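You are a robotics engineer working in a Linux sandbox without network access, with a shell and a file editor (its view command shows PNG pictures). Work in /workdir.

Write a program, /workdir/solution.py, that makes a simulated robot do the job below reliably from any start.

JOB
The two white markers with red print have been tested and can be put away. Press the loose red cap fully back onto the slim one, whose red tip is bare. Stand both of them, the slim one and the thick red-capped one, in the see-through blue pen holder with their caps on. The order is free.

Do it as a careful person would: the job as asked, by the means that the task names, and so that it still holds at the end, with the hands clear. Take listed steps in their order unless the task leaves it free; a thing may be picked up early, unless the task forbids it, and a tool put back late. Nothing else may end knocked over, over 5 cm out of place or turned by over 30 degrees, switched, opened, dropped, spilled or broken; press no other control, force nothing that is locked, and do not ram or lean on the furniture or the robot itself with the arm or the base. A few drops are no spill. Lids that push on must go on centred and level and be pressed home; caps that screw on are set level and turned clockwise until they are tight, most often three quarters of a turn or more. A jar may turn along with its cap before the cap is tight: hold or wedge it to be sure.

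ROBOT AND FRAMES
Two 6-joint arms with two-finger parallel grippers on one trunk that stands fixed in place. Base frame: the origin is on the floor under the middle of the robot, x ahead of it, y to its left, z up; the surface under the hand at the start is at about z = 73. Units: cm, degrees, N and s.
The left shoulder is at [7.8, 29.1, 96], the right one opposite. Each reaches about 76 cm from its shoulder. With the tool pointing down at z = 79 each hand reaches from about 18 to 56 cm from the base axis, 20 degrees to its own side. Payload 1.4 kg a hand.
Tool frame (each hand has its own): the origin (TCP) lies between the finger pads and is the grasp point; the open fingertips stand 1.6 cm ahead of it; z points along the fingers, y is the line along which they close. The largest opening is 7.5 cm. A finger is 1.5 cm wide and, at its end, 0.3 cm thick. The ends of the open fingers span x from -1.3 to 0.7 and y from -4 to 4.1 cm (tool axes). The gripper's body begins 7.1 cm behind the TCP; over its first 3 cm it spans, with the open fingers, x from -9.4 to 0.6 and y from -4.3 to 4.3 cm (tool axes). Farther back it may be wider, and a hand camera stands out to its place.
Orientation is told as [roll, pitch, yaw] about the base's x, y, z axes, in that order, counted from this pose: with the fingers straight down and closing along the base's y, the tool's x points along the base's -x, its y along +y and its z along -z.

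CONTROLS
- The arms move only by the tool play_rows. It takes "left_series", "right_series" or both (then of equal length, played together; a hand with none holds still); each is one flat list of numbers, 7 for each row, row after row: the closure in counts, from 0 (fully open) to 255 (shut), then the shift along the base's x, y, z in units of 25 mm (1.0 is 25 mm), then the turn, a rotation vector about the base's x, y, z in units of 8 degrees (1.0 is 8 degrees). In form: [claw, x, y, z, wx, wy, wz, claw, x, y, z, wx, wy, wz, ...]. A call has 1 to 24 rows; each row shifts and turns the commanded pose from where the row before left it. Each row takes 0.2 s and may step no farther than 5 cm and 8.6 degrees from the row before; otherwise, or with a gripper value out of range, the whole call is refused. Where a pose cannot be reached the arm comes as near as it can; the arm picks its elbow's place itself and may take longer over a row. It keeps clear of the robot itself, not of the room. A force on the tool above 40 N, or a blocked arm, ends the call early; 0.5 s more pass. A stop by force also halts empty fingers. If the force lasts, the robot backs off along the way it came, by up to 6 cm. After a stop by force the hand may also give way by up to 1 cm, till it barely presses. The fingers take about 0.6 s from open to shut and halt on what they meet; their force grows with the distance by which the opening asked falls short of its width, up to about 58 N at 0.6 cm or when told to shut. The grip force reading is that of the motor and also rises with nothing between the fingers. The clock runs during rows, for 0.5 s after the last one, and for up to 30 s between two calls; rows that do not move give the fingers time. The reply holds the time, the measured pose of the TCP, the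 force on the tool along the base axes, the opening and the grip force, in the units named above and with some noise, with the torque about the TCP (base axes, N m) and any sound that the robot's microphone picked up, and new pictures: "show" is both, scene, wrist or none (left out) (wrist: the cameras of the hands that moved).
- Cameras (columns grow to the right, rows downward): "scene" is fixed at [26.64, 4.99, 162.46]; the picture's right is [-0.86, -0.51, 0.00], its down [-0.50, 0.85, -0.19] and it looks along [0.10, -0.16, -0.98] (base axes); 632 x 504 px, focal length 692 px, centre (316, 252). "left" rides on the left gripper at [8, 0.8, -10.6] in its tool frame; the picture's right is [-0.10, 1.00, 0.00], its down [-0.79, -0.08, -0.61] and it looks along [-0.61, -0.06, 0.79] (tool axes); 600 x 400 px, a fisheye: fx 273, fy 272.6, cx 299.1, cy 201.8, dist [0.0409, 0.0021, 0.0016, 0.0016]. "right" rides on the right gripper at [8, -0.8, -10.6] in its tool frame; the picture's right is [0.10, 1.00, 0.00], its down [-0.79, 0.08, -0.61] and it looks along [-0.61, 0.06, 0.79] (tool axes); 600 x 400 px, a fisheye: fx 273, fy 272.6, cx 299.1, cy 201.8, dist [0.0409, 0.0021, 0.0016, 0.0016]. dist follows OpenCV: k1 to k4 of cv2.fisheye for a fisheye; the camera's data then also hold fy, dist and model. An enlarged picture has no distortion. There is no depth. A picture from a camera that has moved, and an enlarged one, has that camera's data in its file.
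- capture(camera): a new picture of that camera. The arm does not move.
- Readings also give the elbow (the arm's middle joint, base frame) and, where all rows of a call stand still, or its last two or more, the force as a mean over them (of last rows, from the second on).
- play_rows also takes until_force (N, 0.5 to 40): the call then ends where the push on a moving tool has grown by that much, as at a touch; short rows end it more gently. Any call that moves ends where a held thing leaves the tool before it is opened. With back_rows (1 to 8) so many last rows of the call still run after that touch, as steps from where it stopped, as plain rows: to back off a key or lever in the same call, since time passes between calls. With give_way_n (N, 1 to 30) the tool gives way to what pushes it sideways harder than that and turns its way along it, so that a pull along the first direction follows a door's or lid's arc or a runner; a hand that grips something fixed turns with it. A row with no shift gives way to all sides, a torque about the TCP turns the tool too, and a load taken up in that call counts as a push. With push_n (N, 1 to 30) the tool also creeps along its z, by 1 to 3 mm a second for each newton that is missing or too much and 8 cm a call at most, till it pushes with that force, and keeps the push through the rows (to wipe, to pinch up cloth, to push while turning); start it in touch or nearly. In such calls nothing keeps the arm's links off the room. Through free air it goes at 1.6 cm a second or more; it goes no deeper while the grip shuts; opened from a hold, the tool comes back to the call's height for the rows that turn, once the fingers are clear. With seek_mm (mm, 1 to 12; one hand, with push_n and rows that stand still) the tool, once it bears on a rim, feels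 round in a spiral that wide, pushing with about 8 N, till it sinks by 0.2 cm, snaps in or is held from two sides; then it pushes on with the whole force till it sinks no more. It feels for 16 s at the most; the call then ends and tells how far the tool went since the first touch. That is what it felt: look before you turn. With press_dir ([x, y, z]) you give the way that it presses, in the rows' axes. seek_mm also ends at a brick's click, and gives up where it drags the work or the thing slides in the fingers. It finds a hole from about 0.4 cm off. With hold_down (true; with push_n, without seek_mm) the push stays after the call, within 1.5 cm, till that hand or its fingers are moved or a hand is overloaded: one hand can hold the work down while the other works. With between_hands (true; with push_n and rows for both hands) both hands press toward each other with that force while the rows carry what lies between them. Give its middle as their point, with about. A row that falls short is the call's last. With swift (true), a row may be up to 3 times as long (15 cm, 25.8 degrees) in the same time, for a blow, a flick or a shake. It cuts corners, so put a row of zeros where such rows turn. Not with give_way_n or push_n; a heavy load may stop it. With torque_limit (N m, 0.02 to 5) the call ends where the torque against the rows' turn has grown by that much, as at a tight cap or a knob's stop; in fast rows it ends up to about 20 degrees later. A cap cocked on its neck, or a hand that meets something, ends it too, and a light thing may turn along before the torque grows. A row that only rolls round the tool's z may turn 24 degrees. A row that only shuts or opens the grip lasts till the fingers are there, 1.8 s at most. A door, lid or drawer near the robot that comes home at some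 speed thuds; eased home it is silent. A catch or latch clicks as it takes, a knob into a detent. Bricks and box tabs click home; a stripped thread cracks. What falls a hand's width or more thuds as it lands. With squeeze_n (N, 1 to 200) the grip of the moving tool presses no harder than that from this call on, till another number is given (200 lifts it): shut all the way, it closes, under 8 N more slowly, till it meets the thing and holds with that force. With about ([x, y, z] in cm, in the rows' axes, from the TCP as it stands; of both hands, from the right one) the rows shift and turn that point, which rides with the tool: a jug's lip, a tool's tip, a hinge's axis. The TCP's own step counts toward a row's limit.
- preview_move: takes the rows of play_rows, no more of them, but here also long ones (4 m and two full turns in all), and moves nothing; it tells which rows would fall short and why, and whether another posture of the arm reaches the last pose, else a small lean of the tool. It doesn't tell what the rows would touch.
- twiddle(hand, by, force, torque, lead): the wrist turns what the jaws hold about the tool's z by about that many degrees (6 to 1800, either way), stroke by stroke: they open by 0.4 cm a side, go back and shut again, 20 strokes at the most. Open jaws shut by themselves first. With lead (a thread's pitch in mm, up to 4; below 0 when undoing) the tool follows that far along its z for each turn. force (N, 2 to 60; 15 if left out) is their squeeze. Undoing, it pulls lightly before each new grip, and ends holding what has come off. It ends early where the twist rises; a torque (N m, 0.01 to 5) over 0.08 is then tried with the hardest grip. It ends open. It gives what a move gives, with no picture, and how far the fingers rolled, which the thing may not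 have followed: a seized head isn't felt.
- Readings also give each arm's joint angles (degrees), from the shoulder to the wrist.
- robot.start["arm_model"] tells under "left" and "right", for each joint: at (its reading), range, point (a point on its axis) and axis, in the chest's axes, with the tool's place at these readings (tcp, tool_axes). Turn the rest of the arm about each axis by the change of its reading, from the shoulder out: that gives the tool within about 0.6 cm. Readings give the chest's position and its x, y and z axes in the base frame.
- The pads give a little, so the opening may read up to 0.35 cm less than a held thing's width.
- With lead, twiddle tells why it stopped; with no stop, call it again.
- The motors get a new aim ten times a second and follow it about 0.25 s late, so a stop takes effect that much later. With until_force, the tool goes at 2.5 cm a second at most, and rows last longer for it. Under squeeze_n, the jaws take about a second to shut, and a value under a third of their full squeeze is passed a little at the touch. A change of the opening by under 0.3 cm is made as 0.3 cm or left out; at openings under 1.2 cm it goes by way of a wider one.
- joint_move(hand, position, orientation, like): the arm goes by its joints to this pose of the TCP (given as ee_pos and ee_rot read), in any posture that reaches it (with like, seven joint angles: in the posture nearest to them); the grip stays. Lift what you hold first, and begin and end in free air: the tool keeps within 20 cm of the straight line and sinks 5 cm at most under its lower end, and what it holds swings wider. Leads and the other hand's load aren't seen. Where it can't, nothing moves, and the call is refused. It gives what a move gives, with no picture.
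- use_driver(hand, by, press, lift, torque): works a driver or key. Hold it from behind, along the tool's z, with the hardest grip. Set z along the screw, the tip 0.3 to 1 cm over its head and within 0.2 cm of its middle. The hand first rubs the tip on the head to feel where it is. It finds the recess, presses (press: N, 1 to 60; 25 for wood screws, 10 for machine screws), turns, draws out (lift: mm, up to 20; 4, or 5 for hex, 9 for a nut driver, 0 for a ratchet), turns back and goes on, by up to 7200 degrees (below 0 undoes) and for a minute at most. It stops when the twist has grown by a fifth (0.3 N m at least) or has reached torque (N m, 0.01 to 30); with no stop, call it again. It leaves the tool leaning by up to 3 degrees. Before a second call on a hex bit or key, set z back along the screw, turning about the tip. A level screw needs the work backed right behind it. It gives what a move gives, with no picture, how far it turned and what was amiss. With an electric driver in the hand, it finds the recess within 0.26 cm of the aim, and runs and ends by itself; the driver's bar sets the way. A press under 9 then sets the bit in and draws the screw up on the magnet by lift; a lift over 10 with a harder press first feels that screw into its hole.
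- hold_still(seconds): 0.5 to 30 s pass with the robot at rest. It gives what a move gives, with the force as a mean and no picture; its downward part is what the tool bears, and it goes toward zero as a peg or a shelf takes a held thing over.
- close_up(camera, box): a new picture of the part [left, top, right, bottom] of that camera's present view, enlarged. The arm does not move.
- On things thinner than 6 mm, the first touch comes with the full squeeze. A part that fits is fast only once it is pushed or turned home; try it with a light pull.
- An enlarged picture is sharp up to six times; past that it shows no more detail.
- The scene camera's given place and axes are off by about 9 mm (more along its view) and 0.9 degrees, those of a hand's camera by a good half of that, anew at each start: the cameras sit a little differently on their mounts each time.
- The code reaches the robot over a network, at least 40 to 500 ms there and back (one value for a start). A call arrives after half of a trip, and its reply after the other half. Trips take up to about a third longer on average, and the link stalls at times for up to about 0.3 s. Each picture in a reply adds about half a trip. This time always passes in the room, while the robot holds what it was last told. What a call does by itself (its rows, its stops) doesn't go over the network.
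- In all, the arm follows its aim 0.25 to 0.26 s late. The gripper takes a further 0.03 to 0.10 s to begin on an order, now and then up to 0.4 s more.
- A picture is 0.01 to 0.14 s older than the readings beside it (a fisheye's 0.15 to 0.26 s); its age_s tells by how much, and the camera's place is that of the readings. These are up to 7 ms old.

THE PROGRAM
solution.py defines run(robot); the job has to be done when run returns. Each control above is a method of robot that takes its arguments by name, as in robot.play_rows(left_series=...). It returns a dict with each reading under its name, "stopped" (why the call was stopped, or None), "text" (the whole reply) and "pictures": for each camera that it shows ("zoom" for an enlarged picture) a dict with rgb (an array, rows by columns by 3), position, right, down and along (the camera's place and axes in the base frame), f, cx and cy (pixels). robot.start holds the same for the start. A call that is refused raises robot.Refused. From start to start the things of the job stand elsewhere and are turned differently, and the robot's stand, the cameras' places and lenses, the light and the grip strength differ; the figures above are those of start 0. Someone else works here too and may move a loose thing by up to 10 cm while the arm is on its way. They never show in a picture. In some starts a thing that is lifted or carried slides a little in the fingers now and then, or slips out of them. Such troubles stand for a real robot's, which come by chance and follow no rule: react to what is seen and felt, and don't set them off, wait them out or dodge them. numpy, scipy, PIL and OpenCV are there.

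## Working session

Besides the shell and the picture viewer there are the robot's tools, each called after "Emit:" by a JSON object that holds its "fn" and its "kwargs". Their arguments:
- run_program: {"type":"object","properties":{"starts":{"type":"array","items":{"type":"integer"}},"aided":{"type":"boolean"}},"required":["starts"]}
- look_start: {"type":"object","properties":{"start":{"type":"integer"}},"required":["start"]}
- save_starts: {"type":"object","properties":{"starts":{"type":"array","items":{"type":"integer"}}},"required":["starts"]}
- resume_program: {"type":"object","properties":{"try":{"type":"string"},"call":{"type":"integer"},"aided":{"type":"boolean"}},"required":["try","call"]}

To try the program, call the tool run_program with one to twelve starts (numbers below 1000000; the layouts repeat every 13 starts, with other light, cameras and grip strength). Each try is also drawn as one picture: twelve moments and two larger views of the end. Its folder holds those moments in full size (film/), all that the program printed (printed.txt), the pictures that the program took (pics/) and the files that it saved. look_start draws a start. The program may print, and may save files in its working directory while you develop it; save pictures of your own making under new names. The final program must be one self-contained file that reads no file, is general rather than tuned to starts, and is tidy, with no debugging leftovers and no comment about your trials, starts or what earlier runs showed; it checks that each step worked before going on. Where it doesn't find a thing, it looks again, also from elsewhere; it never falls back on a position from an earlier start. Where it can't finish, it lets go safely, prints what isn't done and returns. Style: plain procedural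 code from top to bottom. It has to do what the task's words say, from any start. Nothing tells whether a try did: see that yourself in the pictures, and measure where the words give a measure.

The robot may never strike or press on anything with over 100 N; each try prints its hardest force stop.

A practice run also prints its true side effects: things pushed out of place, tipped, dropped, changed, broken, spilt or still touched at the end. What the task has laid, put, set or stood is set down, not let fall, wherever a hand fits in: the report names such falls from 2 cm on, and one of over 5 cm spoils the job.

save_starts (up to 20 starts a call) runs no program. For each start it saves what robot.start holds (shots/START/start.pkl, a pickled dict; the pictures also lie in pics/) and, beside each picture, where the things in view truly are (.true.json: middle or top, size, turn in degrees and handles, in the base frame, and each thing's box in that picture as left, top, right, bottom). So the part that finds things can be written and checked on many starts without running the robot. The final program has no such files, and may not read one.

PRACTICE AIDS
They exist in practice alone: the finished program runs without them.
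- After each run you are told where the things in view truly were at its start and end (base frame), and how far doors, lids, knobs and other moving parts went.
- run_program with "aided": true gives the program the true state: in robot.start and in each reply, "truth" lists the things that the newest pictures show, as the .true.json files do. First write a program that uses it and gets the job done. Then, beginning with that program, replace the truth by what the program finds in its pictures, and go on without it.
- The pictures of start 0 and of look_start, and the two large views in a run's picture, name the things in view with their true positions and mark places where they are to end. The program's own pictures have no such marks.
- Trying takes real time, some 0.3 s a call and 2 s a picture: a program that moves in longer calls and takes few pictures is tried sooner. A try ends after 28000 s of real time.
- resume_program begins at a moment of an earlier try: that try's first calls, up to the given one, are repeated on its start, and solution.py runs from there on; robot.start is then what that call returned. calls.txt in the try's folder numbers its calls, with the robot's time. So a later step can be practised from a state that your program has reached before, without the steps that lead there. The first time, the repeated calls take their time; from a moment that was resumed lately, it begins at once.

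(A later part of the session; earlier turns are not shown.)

View /workdir/dev/a.png

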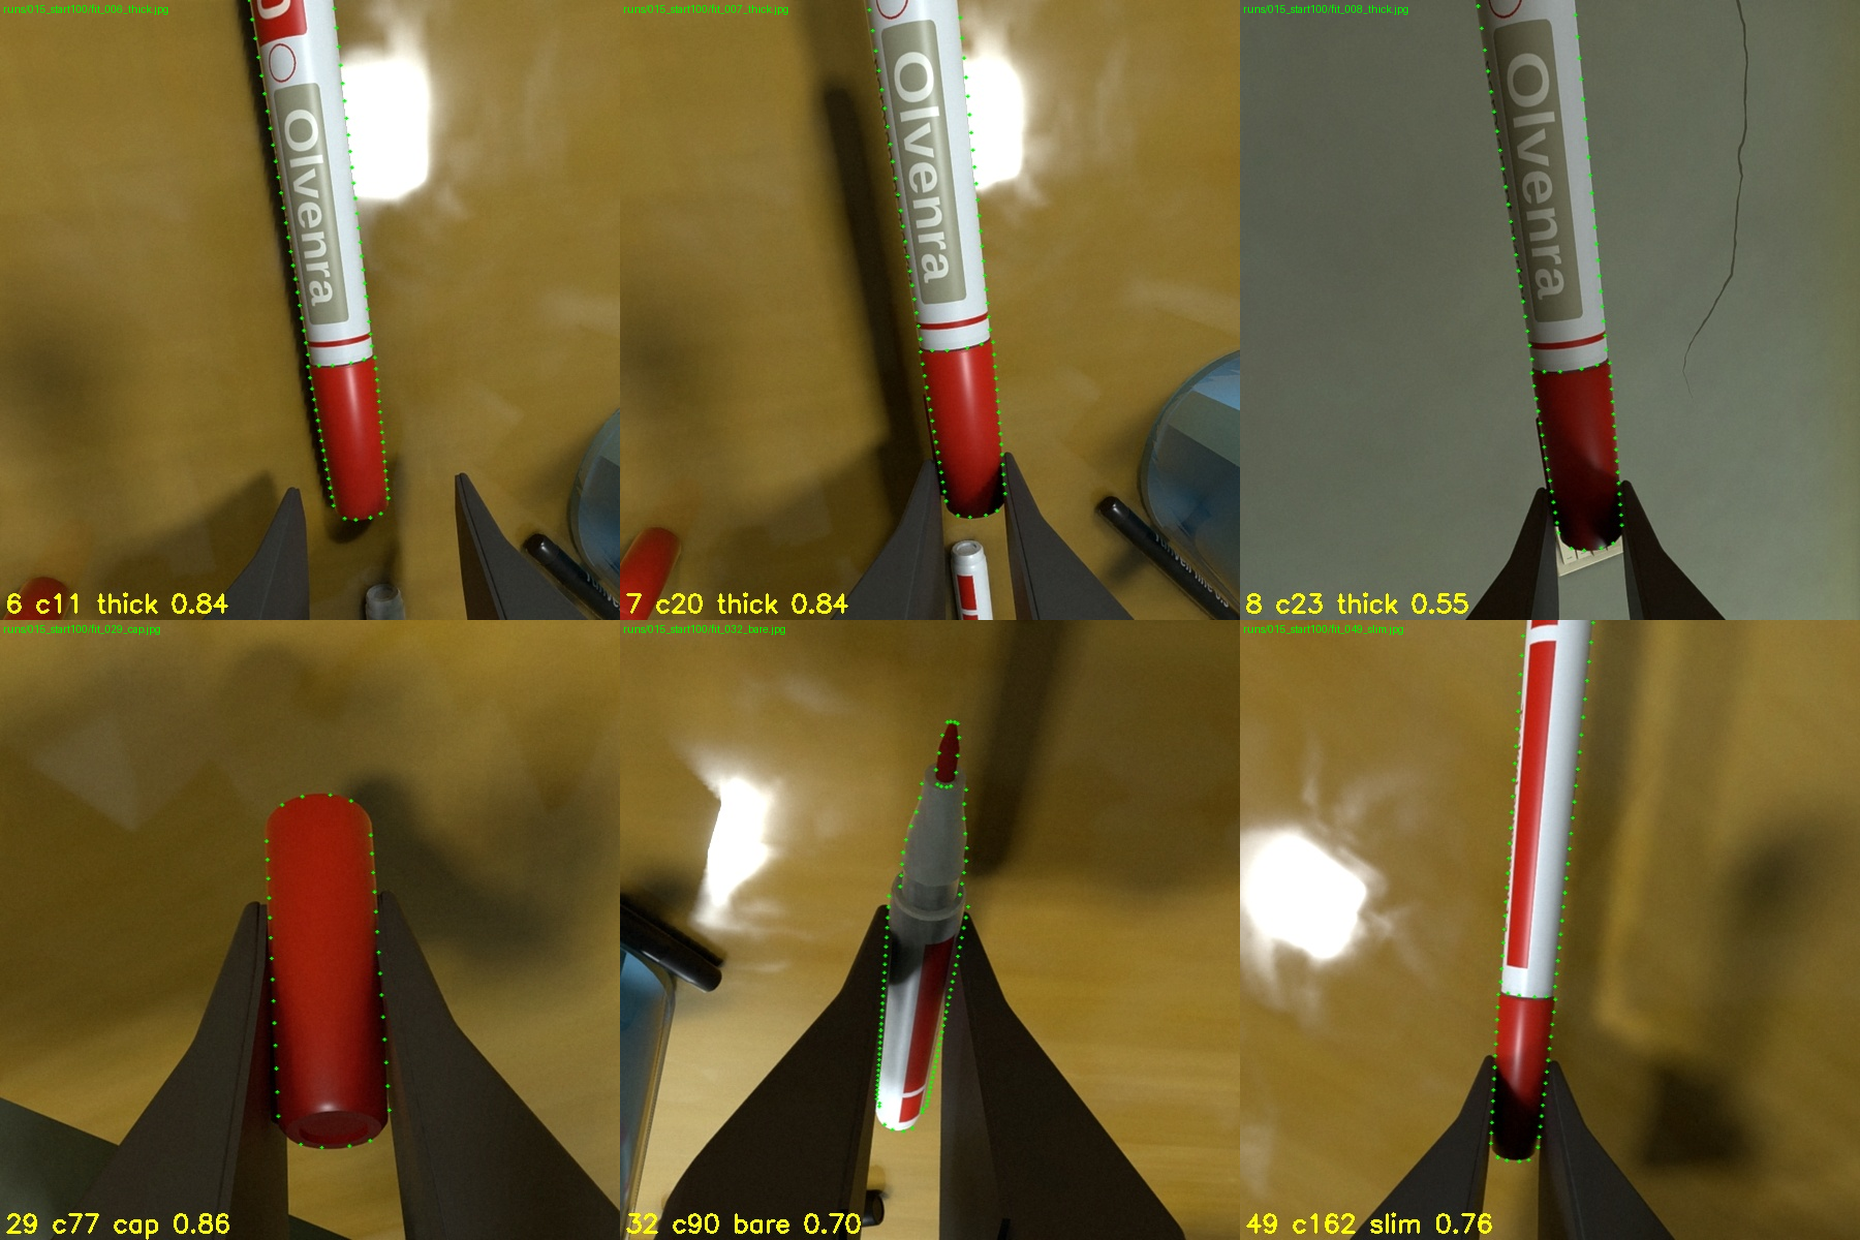

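```bash
cd /workdir && wc -l src/*.py && cat src/a_base.py src/dbg.py src/b_vision.py
```

```text
  121 src/a_base.py
  352 src/b_vision.py
  344 src/c_motion.py
  147 src/d_look.py
   67 src/dbg.py
  146 src/e_plan.py
  356 src/f_job.py
   61 src/g_run.py
 1594 total
"""Cap the slim red marker, then stand it and the thick red marker in the blue pen holder."""
import cv2
import numpy as np
from scipy.spatial.transform import Rotation

UP = np.array([0.0, 0.0, 1.0])
DOWN = np.diag([-1.0, 1.0, -1.0])
HANDS = ("left", "right")
JOINTS = [0, 1, 3, 4, 5, 6]
STIFFNESS = np.array([80.0, 80.0, 80.0, 10.0, 10.0, 10.0])  # N m / rad
SLACK = np.array([0.4, 1.0, 0.9, 0.8, 0.4, 0.3])  # degrees of aim that friction takes from a joint that turns back
DESK = 73.0
PLATE_EDGE, PLATE_TOP = 18.5, 85.0  # the plate that the arms stand on, with room to spare
RIGHT_LIMIT = -41.5  # the hands stay left of this, off the wall
HOLDER_RADIUS, RIM, HOLDER_FLOOR = 4.45, DESK + 10.9, DESK + 0.4
SPOKES, SPOKE_LENGTH = np.array([0.0, 90.0, 174.3, 264.7]), 4.2  # the top edges of the holder's dividers
SHOULDER, CAP_LENGTH, NIB = 9.3, 4.3, 12.7  # slim marker, cm from its butt
TIP = (8.7, NIB)  # the part of it that stands out of the fingers

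# Round things as pieces (from, to, radius at from, radius at to, colour), butt or mouth first.
RED, PALE, EITHER = 0, 1, 2
SLIM_BODY = [(0.0, 0.45, 0.57, 0.57, PALE), (0.45, 8.7, 0.65, 0.65, EITHER), (8.7, SHOULDER, 0.65, 0.65, PALE)]
SHAPES = {
    "bare": SLIM_BODY + [(SHOULDER, 10.4, 0.48, 0.48, PALE), (10.4, 11.3, 0.48, 0.31, PALE),
                         (11.3, 11.83, 0.31, 0.3, PALE), (11.83, NIB, 0.14, 0.1, RED)],
    "slim": SLIM_BODY + [(SHOULDER, SHOULDER + CAP_LENGTH, 0.69, 0.635, RED)],
    "thick": [(0.0, 0.6, 0.77, 0.77, PALE), (0.6, 3.0, 0.84, 0.84, EITHER), (3.0, 9.4, 0.84, 0.84, PALE),
              (9.4, 13.85, 0.89, 0.825, RED)],
    "cap": [(0.0, CAP_LENGTH, 0.69, 0.635, RED)],
}
LENGTH = {name: pieces[-1][1] for name, pieces in SHAPES.items()}
RADIUS = {"bare": 0.65, "slim": 0.65, "thick": 0.85, "cap": 0.66}

# How well an outline has to fit a picture, from 0 to 1.
SURE, SEEN, AS_EXPECTED = 0.7, 0.45, 0.3

ROUNDS, TRIES = 1, 3  # through the whole job, and for each step in a round

state = {}


# ---------------------------------------------------------------- geometry

def unit(v):
    v = np.asarray(v, float)
    return v / (np.linalg.norm(v, axis=-1, keepdims=True) + 1e-12)


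def turn(axis, degrees):
    return Rotation.from_rotvec(unit(axis) * np.radians(degrees)).as_matrix()


def turn_vector(R):
    return np.degrees(Rotation.from_matrix(R).as_rotvec())


def heading(degrees):
    a = np.radians(degrees)
    return np.stack([np.cos(a), np.sin(a), np.zeros_like(a)], -1)


def azimuth(v):
    return float(np.degrees(np.arctan2(v[1], v[0])))


def angle(a, b):
    return float(np.degrees(np.arccos(np.clip(unit(a) @ unit(b), -1, 1))))


def across(v, axis):
    """The part of v that is square to the unit vector axis."""
    return v - axis * np.sum(v * axis, -1, keepdims=True)


def frame(axis, normal):
    """Columns: the axis, the normal made square to it, and the third direction."""
    normal = unit(across(np.asarray(normal, float), axis))
    return np.c_[axis, normal, np.cross(axis, normal)]


def aligning(a, b):
    """The least rotation that takes direction a to direction b."""
    return turn(np.cross(a, b) + 1e-12, angle(a, b))


def ramp(v, low, high):
    return np.clip((v - low) / (high - low), 0, 1)


def segment_distance(points, a, b):
    t = np.clip((points - a) @ (b - a) / ((b - a) @ (b - a) + 1e-9), 0, 1)
    return np.linalg.norm(points - a - t[..., None] * (b - a), axis=-1)


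def make_thing(name, foot, axis, score=1.0):
    return {"name": name, "foot": np.array(foot, float), "axis": unit(axis), "score": score}


def along(thing, s):
    return thing["foot"] + thing["axis"] * s


def middle(thing):
    return along(thing, LENGTH[thing["name"]] / 2)


def ends(thing):
    return [thing["foot"], along(thing, LENGTH[thing["name"]])]


def stands(thing):
    return abs(thing["axis"][2]) > 0.7


def to_base(thing, pose):
    return dict(thing, foot=pose[0] + pose[1] @ thing["foot"], axis=pose[1] @ thing["axis"])


def to_tool(thing, pose):
    return dict(thing, foot=pose[1].T @ (thing["foot"] - pose[0]), axis=pose[1].T @ thing["axis"])


np.set_printoptions(precision=2, suppress=True, linewidth=200)
import re
VERBOSE = [0]
FITDIR = [""]
def debug(*a):
    print(f"[{state['reply']['time']:.0f}|{state.get('calls', 0)}]", *[np.round(x, 2) if isinstance(x, (float, np.floating)) else re.sub(r"(\d\.\d\d)\d+", r"\1", re.sub(r"np.float64|array|'|\n *", "", str(x))) for x in a])
def debug_count(reply=None):
    state["calls"] = state.get("calls", 0) + 1
    if reply is not None:
        state["truth"] = reply.get("truth", [])
def debug_reply(hand, r):
    debug_count()
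    if r["stopped"]:
        debug("STOP", r["stopped"])
    if state["calls"] == 1:
        debug("KEYS", list(r))
    extra = [l for l in r["text"].split("\n") if not l.startswith(("time", "left_", "right_", "chest", "left joints", "right joints"))]
    if extra:
        debug("TEXT", extra)
    if VERBOSE[0]:
        p, R = hand_pose(hand); pc, Rc = state["aim"][hand]
        debug("   ", hand, p, "lag", p - pc, turn_vector(R @ Rc.T), "F", np.array(r[hand + "_ft_force"]), "gap", r[hand + "_finger_gap"])
def debug_verbose(v):
    VERBOSE[0] = v
def show(t):
    return t and f"{t['name']} mid {middle(t)} axis {t['axis']} score {t['score']:.2f}"
def debug_fit(view, things, tag):
    im = np.ascontiguousarray(view["rgb"][:, :, ::-1]).copy()
    im = np.clip(im.astype(float) * min(2.0, 130 / view["level"]), 0, 255).astype(np.uint8)
    for t in things:
        if "top" in t:
            pts = t["top"] + cross_marks()[0] @ (aligning(UP, t["axis"]) @ turn(UP, t["spin"])).T
        else:
            pr = outline(t["name"], 0.3)
            c = t["foot"] + pr[:, :1] * t["axis"]; d = unit(c - view["position"]); n = unit(np.cross(t["axis"], d)); f = np.cross(t["axis"], n)
            away = np.where((pr[:, 5] > 0) | (pr[:, 3] * (d @ t["axis"]) > 0), 1, -1)
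            pts = c + pr[:, 1:2] * (pr[:, 2:3] * n + (np.abs(pr[:, 3]) * away)[:, None] * f)
        for u, v in project(view, pts):
            if abs(u) < 5000 and abs(v) < 5000:
                cv2.circle(im, (int(u * 16), int(v * 16)), 18, (0, 255, 0), -1, cv2.LINE_AA, 4)
    n = FITDIR[1] = FITDIR[1] + 1
    cv2.putText(im, f"{n} c{state.get('calls', 0)} " + tag + " " + " ".join(f"{t['score']:.2f}" for t in things), (5, im.shape[0] - 8), 0, 0.8, (0, 255, 255), 2)
    cv2.imwrite(f"{FITDIR[0]}fit_{n:03d}_{tag}.jpg", im)
FITDIR.append(0)
def debug_truth(*names):
    short = {"red ink permanent marker": "thick", "red ink slim permanent marker": "slim", "slim permanent marker cap": "cap", "pen holder": "holder"}
    out = [f"{short[t['name']]} {t['centre']} y{t['yaw']:.0f} t{t['tilt']}" for t in state.get("truth", []) if t["name"] in short and any(n in t["name"] for n in names) and "centre" in t and (t["centre"][0] < 58.5 or "cap" not in t["name"])]
    if out:
        debug("TRUTH", "; ".join(out))
def debug_save(tag, **more):
    import pickle
    keep = {k: v for k, v in state.items() if k not in ("robot", "view", "reply", "truth")}
    pickle.dump(dict(keep, **more), open(f"state_{state.get('calls', 0):03d}_{tag}.pkl", "wb"))

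EDGES = [None]
def debug_edges(*a):
    EDGES[0] = a

def debug_args(view, *a):
    import pickle
    if not FITDIR[0]:
        pickle.dump((np.array(view["position"]), float(view["cx"]), float(view["f"]), int(view["rgb"][::7, ::7].astype(int).sum()), a), open(f"arg_{FITDIR[1] + 1:03d}.pkl", "wb"))
def debug_steer(hand, pose, start):
    if VERBOSE[0] >= 0:
        p, R = hand_pose(hand)
        debug("      steer", hand[0], "by", pose[0] - start[0], "off", p - pose[0], round(float(np.linalg.norm(turn_vector(R @ pose[1].T))), 1), "lag", state["aim"][hand][0] - p, "w", np.round(np.diff(state["slack"][hand], axis=0)[0], 1), "Fz", state["reply"][hand + "_ft_force"][2])


# ---------------------------------------------------------------- pictures

def camera_axes(view):
    return np.array([view["right"], view["down"], view["along"]], float)


def project(view, points):
    c = (np.asarray(points, float) - view["position"]) @ camera_axes(view).T
    x, y, z = c[..., 0], c[..., 1], c[..., 2]
    if view.get("model") == "fisheye":
        r = np.hypot(x, y) + 1e-9
        t = np.arctan2(r, z)
        k, t2 = view["dist"], t * t
        scale = t * (1 + t2 * (k[0] + t2 * (k[1] + t2 * (k[2] + t2 * k[3])))) / r
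    else:
        scale = 1 / np.maximum(z, 1e-3)
    return np.stack([view["cx"] + view["f"] * scale * x, view["cy"] + view.get("fy", view["f"]) * scale * y], -1)


def on_plane(view, pixel, height):
    """Where the ray through a pixel meets the level plane at that height; None if it does not."""
    x, y = (pixel[0] - view["cx"]) / view["f"], (pixel[1] - view["cy"]) / view.get("fy", view["f"])
    ray = np.array([x, y, 1.0])
    if view.get("model") == "fisheye":
        r = np.hypot(x, y) + 1e-9
        t = r
        for _ in range(5):
            t = r / np.polyval([*view["dist"][::-1], 1], t * t)
        ray = np.array([x / r * np.sin(t), y / r * np.sin(t), np.cos(t)])
    ray = unit(ray @ camera_axes(view))
    if ray[2] > -0.2:
        return None
    return view["position"] + ray * (height - view["position"][2]) / ray[2]


def in_picture(view, points, border=0):
    pixels = project(view, points)
    size = np.array(view["rgb"].shape[1::-1])
    return np.all((pixels >= border) & (pixels <= size - 1 - border), -1)


def make_view(picture):
    """A picture with its maps: 'kind' (red, pale, either), 'tone' (brightness, two hues), 'blue' and 'wood'."""
    view = dict(picture, position=np.array(picture["position"], float), blurred={})
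    r, g, b = cv2.split(cv2.GaussianBlur(picture["rgb"].astype(np.float32), (0, 0), 0.6))
    wood = (b < 0.6 * g) & (r > 0.95 * g) & (r < 1.75 * g) & (r > 25)
    level = float(np.median(r[wood])) if wood.mean() > 0.03 else 90.0
    red = ramp((r - g - 0.6 * np.maximum(g - b, 0) - 1.8 * np.maximum(b - g, 0)) / (r + 12), 0.12, 0.34)
    pale = ramp(np.minimum(b, r * 1.25) / (np.maximum(r, b / 1.25) + 5), 0.45, 0.75) * ramp(g / level, 0.35, 0.7)
    pale *= (1 - red) * ramp(r / (g + 5), 1.65, 1.35)
    teal = ramp((b - r) / (b + 25), 0.05, 0.17) * ramp((g - r) / (b + 25), 0.02, 0.1) * ramp(g / (b + 1), 0.55, 0.68)
    view["kind"] = np.dstack([red, pale, np.minimum(red + pale, 1)])
    view["tone"] = np.dstack([np.log(r + g + 25), 1.5 * np.log((b + 20) / (g + 20)), 1.5 * np.log((r + 20) / (g + 20))])
    view["blue"] = np.dstack([teal, np.log(15 + b)])
    view["wood"] = wood.astype(np.float32)
    view["level"] = level
    return view


def pixel_size(view, point):
    """Centimetres to a pixel at that point."""
    offset = point - view["position"]
    if view.get("model") == "fisheye":
        return np.linalg.norm(offset) / view["f"]
    return abs(offset @ view["along"]) / view["f"]


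def sample(view, maps, points, blur):
    """The values of these maps at points in space, blurred by so many pixels."""
    step = int(np.clip(np.round(2 * np.log2(max(blur, 0.1))), -2, 9))
    pixels = project(view, points).astype(np.float32)
    values = []
    for name in maps:
        if (name, step) not in view["blurred"]:
            view["blurred"][name, step] = cv2.GaussianBlur(view[name].astype(np.float32), (0, 0), 2 ** (step / 2))
        values.append(cv2.remap(view["blurred"][name, step], pixels[..., 0], pixels[..., 1], cv2.INTER_LINEAR,
                                borderMode=cv2.BORDER_REPLICATE))
    return values


def level_grid(xs, ys, height):
    x, y = np.meshgrid(xs, ys, indexing="ij")
    return np.dstack([x, y, np.full(x.shape, height)])


def optimise(score, spread, bands, first, prior=0.004):
    """Maximise score(offsets, band) by narrowing a cloud of guesses, band by band."""
    rng = np.random.default_rng(0)
    spread = np.asarray(spread, float)
    n = len(spread)
    mean, root = np.zeros(n), np.eye(n)
    for i, band in enumerate(bands):
        for j in range(7 if i < len(bands) - 1 else 11):
            z = mean + rng.standard_normal((first if i + j == 0 else 220, n)) @ root.T
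            z[0] = mean
            best = z[np.argsort(prior * np.sum(z * z, 1) - score(z * spread, band))[:24]]
            offsets = best - (mean if i + j else best[:6].mean(0))
            covariance = offsets.T @ offsets / len(best)
            if i + j:
                covariance = 0.75 * covariance + 0.25 * root @ root.T
            mean, root = best[:12 if i + j else 6].mean(0), np.linalg.cholesky(covariance + 1e-8 * np.eye(n))
        root = root * 1.5
    return mean * spread, float(score(mean[None] * spread, bands[-1])[0])


# ---------------------------------------------------------------- markers and the cap in a picture

def outline(name, spacing):
    """Probes on a shape's outline: s, radius, sideways part, part along the axis, colour, is a seam, weight."""
    pieces = SHAPES[name]
    probes = []
    for s0, s1, r0, r1, colour in pieces:
        n = max(1, int(round((s1 - s0) / spacing)))
        weight = (s1 - s0) / n * (2 if r0 < 0.2 else 1)
        for t in (np.arange(n) + 0.5) / n:
            probes += [(s0 + t * (s1 - s0), r0 + t * (r1 - r0), side, 0, colour, 0, weight) for side in (-1, 1)]
    rims = [(0.0, pieces[0][2], -1, pieces[0][4], 0), (pieces[-1][1], pieces[-1][3], 1, pieces[-1][4], 0)]
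    if len(pieces) > 1:
        rims.append((pieces[-1][0], pieces[-1][2], -1, RED, 1))
    for s, radius, way, colour, seam in rims:
        for a in np.radians([-40, -15, 15, 40]):
            probes.append((s, radius, np.sin(a), way * np.cos(a), colour, seam, 0.35 if radius < 0.2 or name == "cap" else 0.7))
    return np.array(probes)


def outline_points(view, probes, feet, axes):
    """For each guess and each probe: the point on the outline as this camera sees it, and the way out there."""
    s, radius, side, end, _, seam = (probes[:, i][None, :, None] for i in range(6))
    axes = axes[:, None]
    centres = feet[:, None] + axes * s
    rays = unit(centres - view["position"])
    sideways = unit(np.cross(axes, rays))
    away = np.where((seam > 0) | (end * np.sum(axes * rays, -1, keepdims=True) > 0), 1, -1)
    points = centres + radius * (side * sideways + np.abs(end) * away * np.cross(axes, sideways))
    flat = np.where(end == 0, 1, np.abs(np.sum(axes * rays, -1, keepdims=True)))
    return points, unit(flat * side * sideways + end * np.cross(rays, sideways))


def outline_scores(view, probes, feet, axes, band):
    """For each guess and each probe: is there an edge, with the thing's colour on its inner side?"""
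    points, normals = outline_points(view, probes, feet, axes)
    pixel = pixel_size(view, points[0].mean(0))
    band = max(band, 1.2 * pixel)
    depth = np.minimum(band, np.maximum(probes[:, 1], 0.3 * np.abs(probes[:, 3])))[:, None]
    inner, inner_tone = sample(view, ("kind", "tone"), points - normals * depth, 0.5 * band / pixel)
    outer, outer_tone = sample(view, ("kind", "tone"), points + normals * band, 0.5 * band / pixel)
    index, colour = np.arange(len(probes)), probes[:, 4].astype(int)
    inner, outer = inner[:, index, colour], outer[:, index, colour]
    step = np.maximum(np.linalg.norm(inner_tone - outer_tone, axis=-1) - 0.08, 0)
    edge = step / (step + 0.25) * np.where(colour == RED, 0.7 * inner, 0.35 + 0.55 * inner)
    return edge + (1 - edge) * np.maximum(inner - outer, 0)


def snap_to_edges(view, probes, placed, x, spread):
    """Refine the offsets x by least squares on the picture's nearest edges, with the spread as what was known before."""
    for _ in range(3):
        nudged = x + np.r_[np.zeros((1, len(x))), np.diag(0.01 * spread)]
        points, normals = outline_points(view, probes, *placed(nudged))
        pixel = pixel_size(view, points[0].mean(0))
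        reach = max(0.13, 3 * pixel)
        steps = np.linspace(-reach, reach, 25)
        profile = sample(view, ["rgb"], points[0][:, None] + normals[0][:, None] * steps[:, None], 0.012 / pixel + 0.5)[0]
        slope = np.linalg.norm(np.gradient(profile, axis=1), axis=-1) * np.cos(steps / reach)
        peak = np.maximum(slope - 0.65 * slope.max(1, keepdims=True), 0) + 1e-9
        misses = peak @ steps / peak.sum(1)
        trust = probes[:, 6] / probes[:, 6].sum() * outline_scores(view, probes, *placed(x[None]), 0.12)[0]
        # The last unknown is by how much all edges seem to lie too far out.
        slopes = np.c_[100 * np.sum((points[1:] - points[0]) * normals[0], -1).T, np.full(len(probes), 0.012)]
        before, step, noise = np.r_[x / (spread + 1e-9), 0], np.zeros(len(x) + 1), 0.015 + 0.4 * pixel
        for _ in range(5):
            weights = 12 * trust / (noise ** 2 + 0.5 * (misses - slopes @ step) ** 2)
            step = np.linalg.solve(slopes.T * weights @ slopes + np.eye(len(step)), slopes.T * weights @ misses - before)
        x = x + step[:-1] * spread
    debug_edges(probes, misses - slopes[:, :-1] @ step[:-1], trust)
    return x


def fit_thing(view, guess, shift, swing, bands, normal=None, span=None, pivot=None):
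    """Fit a shape to a picture, or only its part within span.

    shift: the spread of its place (cm) along its axis, along normal and square to both;
    swing: the spread of its axis (degrees) in the last two directions, about pivot. normal is level if left out."""
    debug_args(view, guess, shift, swing, bands, normal, span, pivot)
    name, axis = guess["name"], guess["axis"]
    span = span or (0, LENGTH[name])
    probes = outline(name, (span[1] - span[0]) / 26)
    keep = (probes[:, 0] >= span[0]) & (probes[:, 0] <= span[1])
    shown = keep & in_picture(view, guess["foot"] + probes[:, :1] * axis, 3)
    if probes[shown, 6].sum() < 0.4 * probes[keep, 6].sum():
        return dict(guess, score=0.0)
    probes = probes[shown]
    weights = probes[:, 6] / probes[:, 6].sum()
    pivot = pivot or weights @ probes[:, 0]
    if normal is None:
        normal = [0, 1, 0] if stands(guess) else np.cross(UP, axis)
    directions, spread = frame(axis, normal).T, np.array([*shift, *swing], float)

    def placed(x):
        axes = unit(axis + np.radians(x[:, 3:]) @ directions[1:])
        return along(guess, pivot) + x[:, :3] @ directions - pivot * axes, axes

    def scores(x, band):
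        return outline_scores(view, probes, *placed(x), band) @ weights

    x, score = optimise(scores, spread, bands, 1500 if max(shift) < 1 else 4000)
    snapped = snap_to_edges(view, probes, placed, x, spread)[None]
    feet, axes = placed(snapped if scores(snapped, bands[-1])[0] > 0.75 * score else x[None])
    debug_fit(view, [make_thing(name, feet[0], axes[0], score)], name)
    return make_thing(name, feet[0], axes[0], score)


def fit_upright_marker(view, guess):
    """Fit a marker that hangs by its cap: first the red seam, then the white body, which may hardly stand out."""
    seam = SHAPES[guess["name"]][-1][0]
    normal = np.cross(UP, along(guess, seam) - view["position"])
    cap = fit_thing(view, guess, [1.3, 1.6, 0.0], [1, 0], [0.8, 0.45, 0.25, 0.12], normal, (seam, seam + 1.5))
    guess = dict(guess, foot=along(cap, seam) - seam * guess["axis"])
    marker = fit_thing(view, guess, [0.08, 0.06, 0.6], [3.5, 1], [0.16, 0.12, 0.08], normal, (0, seam + 1.5), seam)
    debug("   seam", cap["score"], "body", marker["score"])
    return dict(marker, score=min(cap["score"], marker["score"]))


def mouth_first(view, cap):
    """The lying cap with its axis from the wider end, its mouth, to the closed one."""
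    sideways = unit(np.cross(cap["axis"], middle(cap) - view["position"]))
    radii = np.linspace(0.45, 0.85, 41)
    widths = []
    for stations in (np.linspace(0.1, 0.25, 5), CAP_LENGTH - np.linspace(0.1, 0.25, 5)):
        lines = [along(cap, stations[:, None, None]) + side * sideways * radii[:, None] for side in (-1, 1)]
        slopes = [np.linalg.norm(np.gradient(sample(view, ["tone"], line, 1)[0][..., 1:].mean(0), axis=0), axis=-1) for line in lines]
        widths.append(sum(radii[np.argmax(slope)] for slope in slopes))
    debug("   widths", widths)
    return cap if widths[0] >= widths[1] else dict(cap, foot=along(cap, CAP_LENGTH), axis=-cap["axis"])


def red_spots(view, height):
    """Places at that height where the picture shows something red, the largest first."""
    _, _, stats, centres = cv2.connectedComponentsWithStats((view["kind"][..., RED] > 0.55).astype(np.uint8))
    spots = []
    for i in 1 + np.argsort(-stats[1:, 4]):
        point = on_plane(view, centres[i], height)
        if point is not None and 12 < point[0] < 75 and abs(point[1]) < 50:
            if stats[i, 4] >= 2 and 0.06 < stats[i, 4] * pixel_size(view, point) ** 2 < 16:
                spots.append(point)
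    return spots[:14]


def rough_guesses(view, name, standing):
    """Likely places of a thing on the desk, one for each red spot, the best first."""
    probes = outline(name, 0.7)
    weights = probes[:, 6] / probes[:, 6].sum()
    guesses = []
    for spot in red_spots(view, DESK + (CAP_LENGTH / 2 if standing else RADIUS[name])):
        if standing:
            feet = spot + level_grid(np.linspace(-1, 1, 9), np.linspace(-1, 1, 9), -CAP_LENGTH / 2).reshape(-1, 3)
            axes = np.tile(UP, (len(feet), 1))
        else:
            a, s, d = map(np.ravel, np.meshgrid(np.arange(0, 360, 5.0), np.arange(0.2, LENGTH[name], 0.6), [-0.2, 0.2]))
            axes = heading(a)
            feet = spot - axes * s[:, None] + heading(a + 90) * d[:, None]
        scores = outline_scores(view, probes, feet, axes, 0.4) @ weights
        best = int(np.argmax(scores))
        guesses.append(make_thing(name, feet[best], axes[best], float(scores[best])))
    distinct = []
    for guess in sorted(guesses, key=lambda g: -g["score"]):
        if all(np.linalg.norm(middle(guess) - middle(other)) > 1.5 for other in distinct):
            distinct.append(guess)
    return distinct


# ---------------------------------------------------------------- the holder and the free desk in a picture

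def blue_spots(view):
    """Places where the picture shows much of the holder's blue, the bluest first."""
    grid = level_grid(np.arange(15, 80, 0.5), np.arange(-45, 45, 0.5), RIM - 2)
    blue = sample(view, ["blue"], grid, 0.5)[0][..., 0] * in_picture(view, grid)
    density = cv2.GaussianBlur(blue, (0, 0), 4)
    peaks = np.argwhere((density == cv2.dilate(density, np.ones((17, 17)))) & (density > 0.05))
    return [grid[i, j] + 2 * UP for i, j in sorted(peaks, key=lambda at: -density[tuple(at)])[:3]]


def rough_cross(view, centre, reach, spin):
    """The place and turn at which four thin blue lines meet best on the plane of the holder's rim."""
    cell = 0.125
    offsets = np.arange(-reach - 4, reach + 4, cell)
    grid = level_grid(centre[0] + offsets, centre[1] + offsets, RIM)
    teal, plane = cv2.split(sample(view, ["blue"], grid, 0.4 * cell / pixel_size(view, centre))[0])
    lines = ramp(cv2.morphologyEx(plane, cv2.MORPH_TOPHAT, np.ones((5, 5))), 0.03, 0.2)
    lines *= cv2.dilate(teal, np.ones((3, 3))) * in_picture(view, grid)
    lines = cv2.GaussianBlur(lines.astype(np.float32), (0, 0), 1.2)
    spokes = []
    for direction in heading(np.arange(0, 360, 5.0)):
        kernel = np.zeros((61, 61), np.float32)
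        cells = np.round(30 + np.linspace(0.6, 3.7, 30)[:, None] * direction[:2] / cell).astype(int)
        np.add.at(kernel, tuple(cells.T), 1 / 30)
        spokes.append(np.sqrt(np.maximum(cv2.filter2D(lines, -1, kernel, borderType=cv2.BORDER_CONSTANT), 0)))
    scores = sum(np.roll(spokes, -int(round(a / 5)), 0) for a in SPOKES)
    if spin is not None:
        scores[np.cos(np.radians(np.arange(0, 360, 5.0) - spin)) < np.cos(np.radians(12))] = 0
    k, i, j = np.unravel_index(np.argmax(scores), scores.shape)
    return grid[i, j], 5.0 * k


def cross_marks():
    """Points on the dividers' top edges, and the direction across the edge at each."""
    points, normals = [], []
    for a in SPOKES:
        for r in np.linspace(0.7, 3.8, 8):
            points.append(heading(a) * r)
            normals.append(heading(a + 90))
        for side in (-8, -5, 5, 8):
            points.append(heading(a + side) * SPOKE_LENGTH)
            normals.append(heading(a + side))
    return np.array(points), np.array(normals)


def fit_holder(view, centre, reach, doubt, known_spin=None):
    """The middle of the holder's rim, its turn and its axis. doubt: the spread of the camera's tilt (degrees)."""
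    debug_args(view, centre, reach, doubt, known_spin)
    top, spin = rough_cross(view, centre, reach, known_spin)
    points, normals = cross_marks()
    pixel, ray = pixel_size(view, top), unit(top - view["position"])
    best = None
    for quarter in (0, 90, 180, 270) if known_spin is None else [0]:
        def score(x, band):
            R = Rotation.from_rotvec(np.radians(x[:, 3:])).as_matrix() @ turn(UP, spin + quarter)
            on = (top + x[:, :3] @ np.array([[1, 0, 0], [0, 1, 0], ray]))[:, None] + points @ R.transpose(0, 2, 1)
            aside = normals @ R.transpose(0, 2, 1) * max(band, 1.8 * pixel)
            blur = 0.2 * band / pixel
            edge, left, right = (sample(view, ["blue"], on + way * aside, blur)[0] for way in (0, 1, -1))
            teal = ramp(edge[..., 0] + left[..., 0] + right[..., 0], 0.1, 0.6)
            return (teal * np.tanh(5 * np.maximum(edge - np.maximum(left, right), 0)[..., 1])).mean(1)

        x, value = optimise(score, [0.2, 0.2, 1.5, doubt, doubt, 3], [0.5, 0.3, 0.2], 800)
        if best is None or value > best["score"]:
            best = {"top": top + [x[0], x[1], 0] + ray * x[2], "spin": spin + quarter + x[5], "score": value,
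                    "axis": Rotation.from_rotvec(np.radians([x[3], x[4], 0])).apply(UP)}
    debug_fit(view, [best], "holder")
    return best


def free_desk(view, things):
    """For cells of half a centimetre, the distance to the nearest one that is neither bare desk nor one of these things."""
    wood = view["wood"].copy()
    for thing in things:
        a, b = project(view, ends(thing)).astype(int).tolist()
        cv2.line(wood, a, b, 1.0, int(3.4 / pixel_size(view, thing["foot"])))
    grid = level_grid(np.arange(0, 80, 0.5), np.arange(-50, 50, 0.5), DESK)
    bare = sample({**view, "wood": wood, "blurred": {}}, ["wood"], grid, 0.4 / pixel_size(view, grid[70, 100]))[0] > 0.5
    return 0.5 * cv2.distanceTransform((bare & in_picture(view, grid)).astype(np.uint8), cv2.DIST_L2, 5)
```

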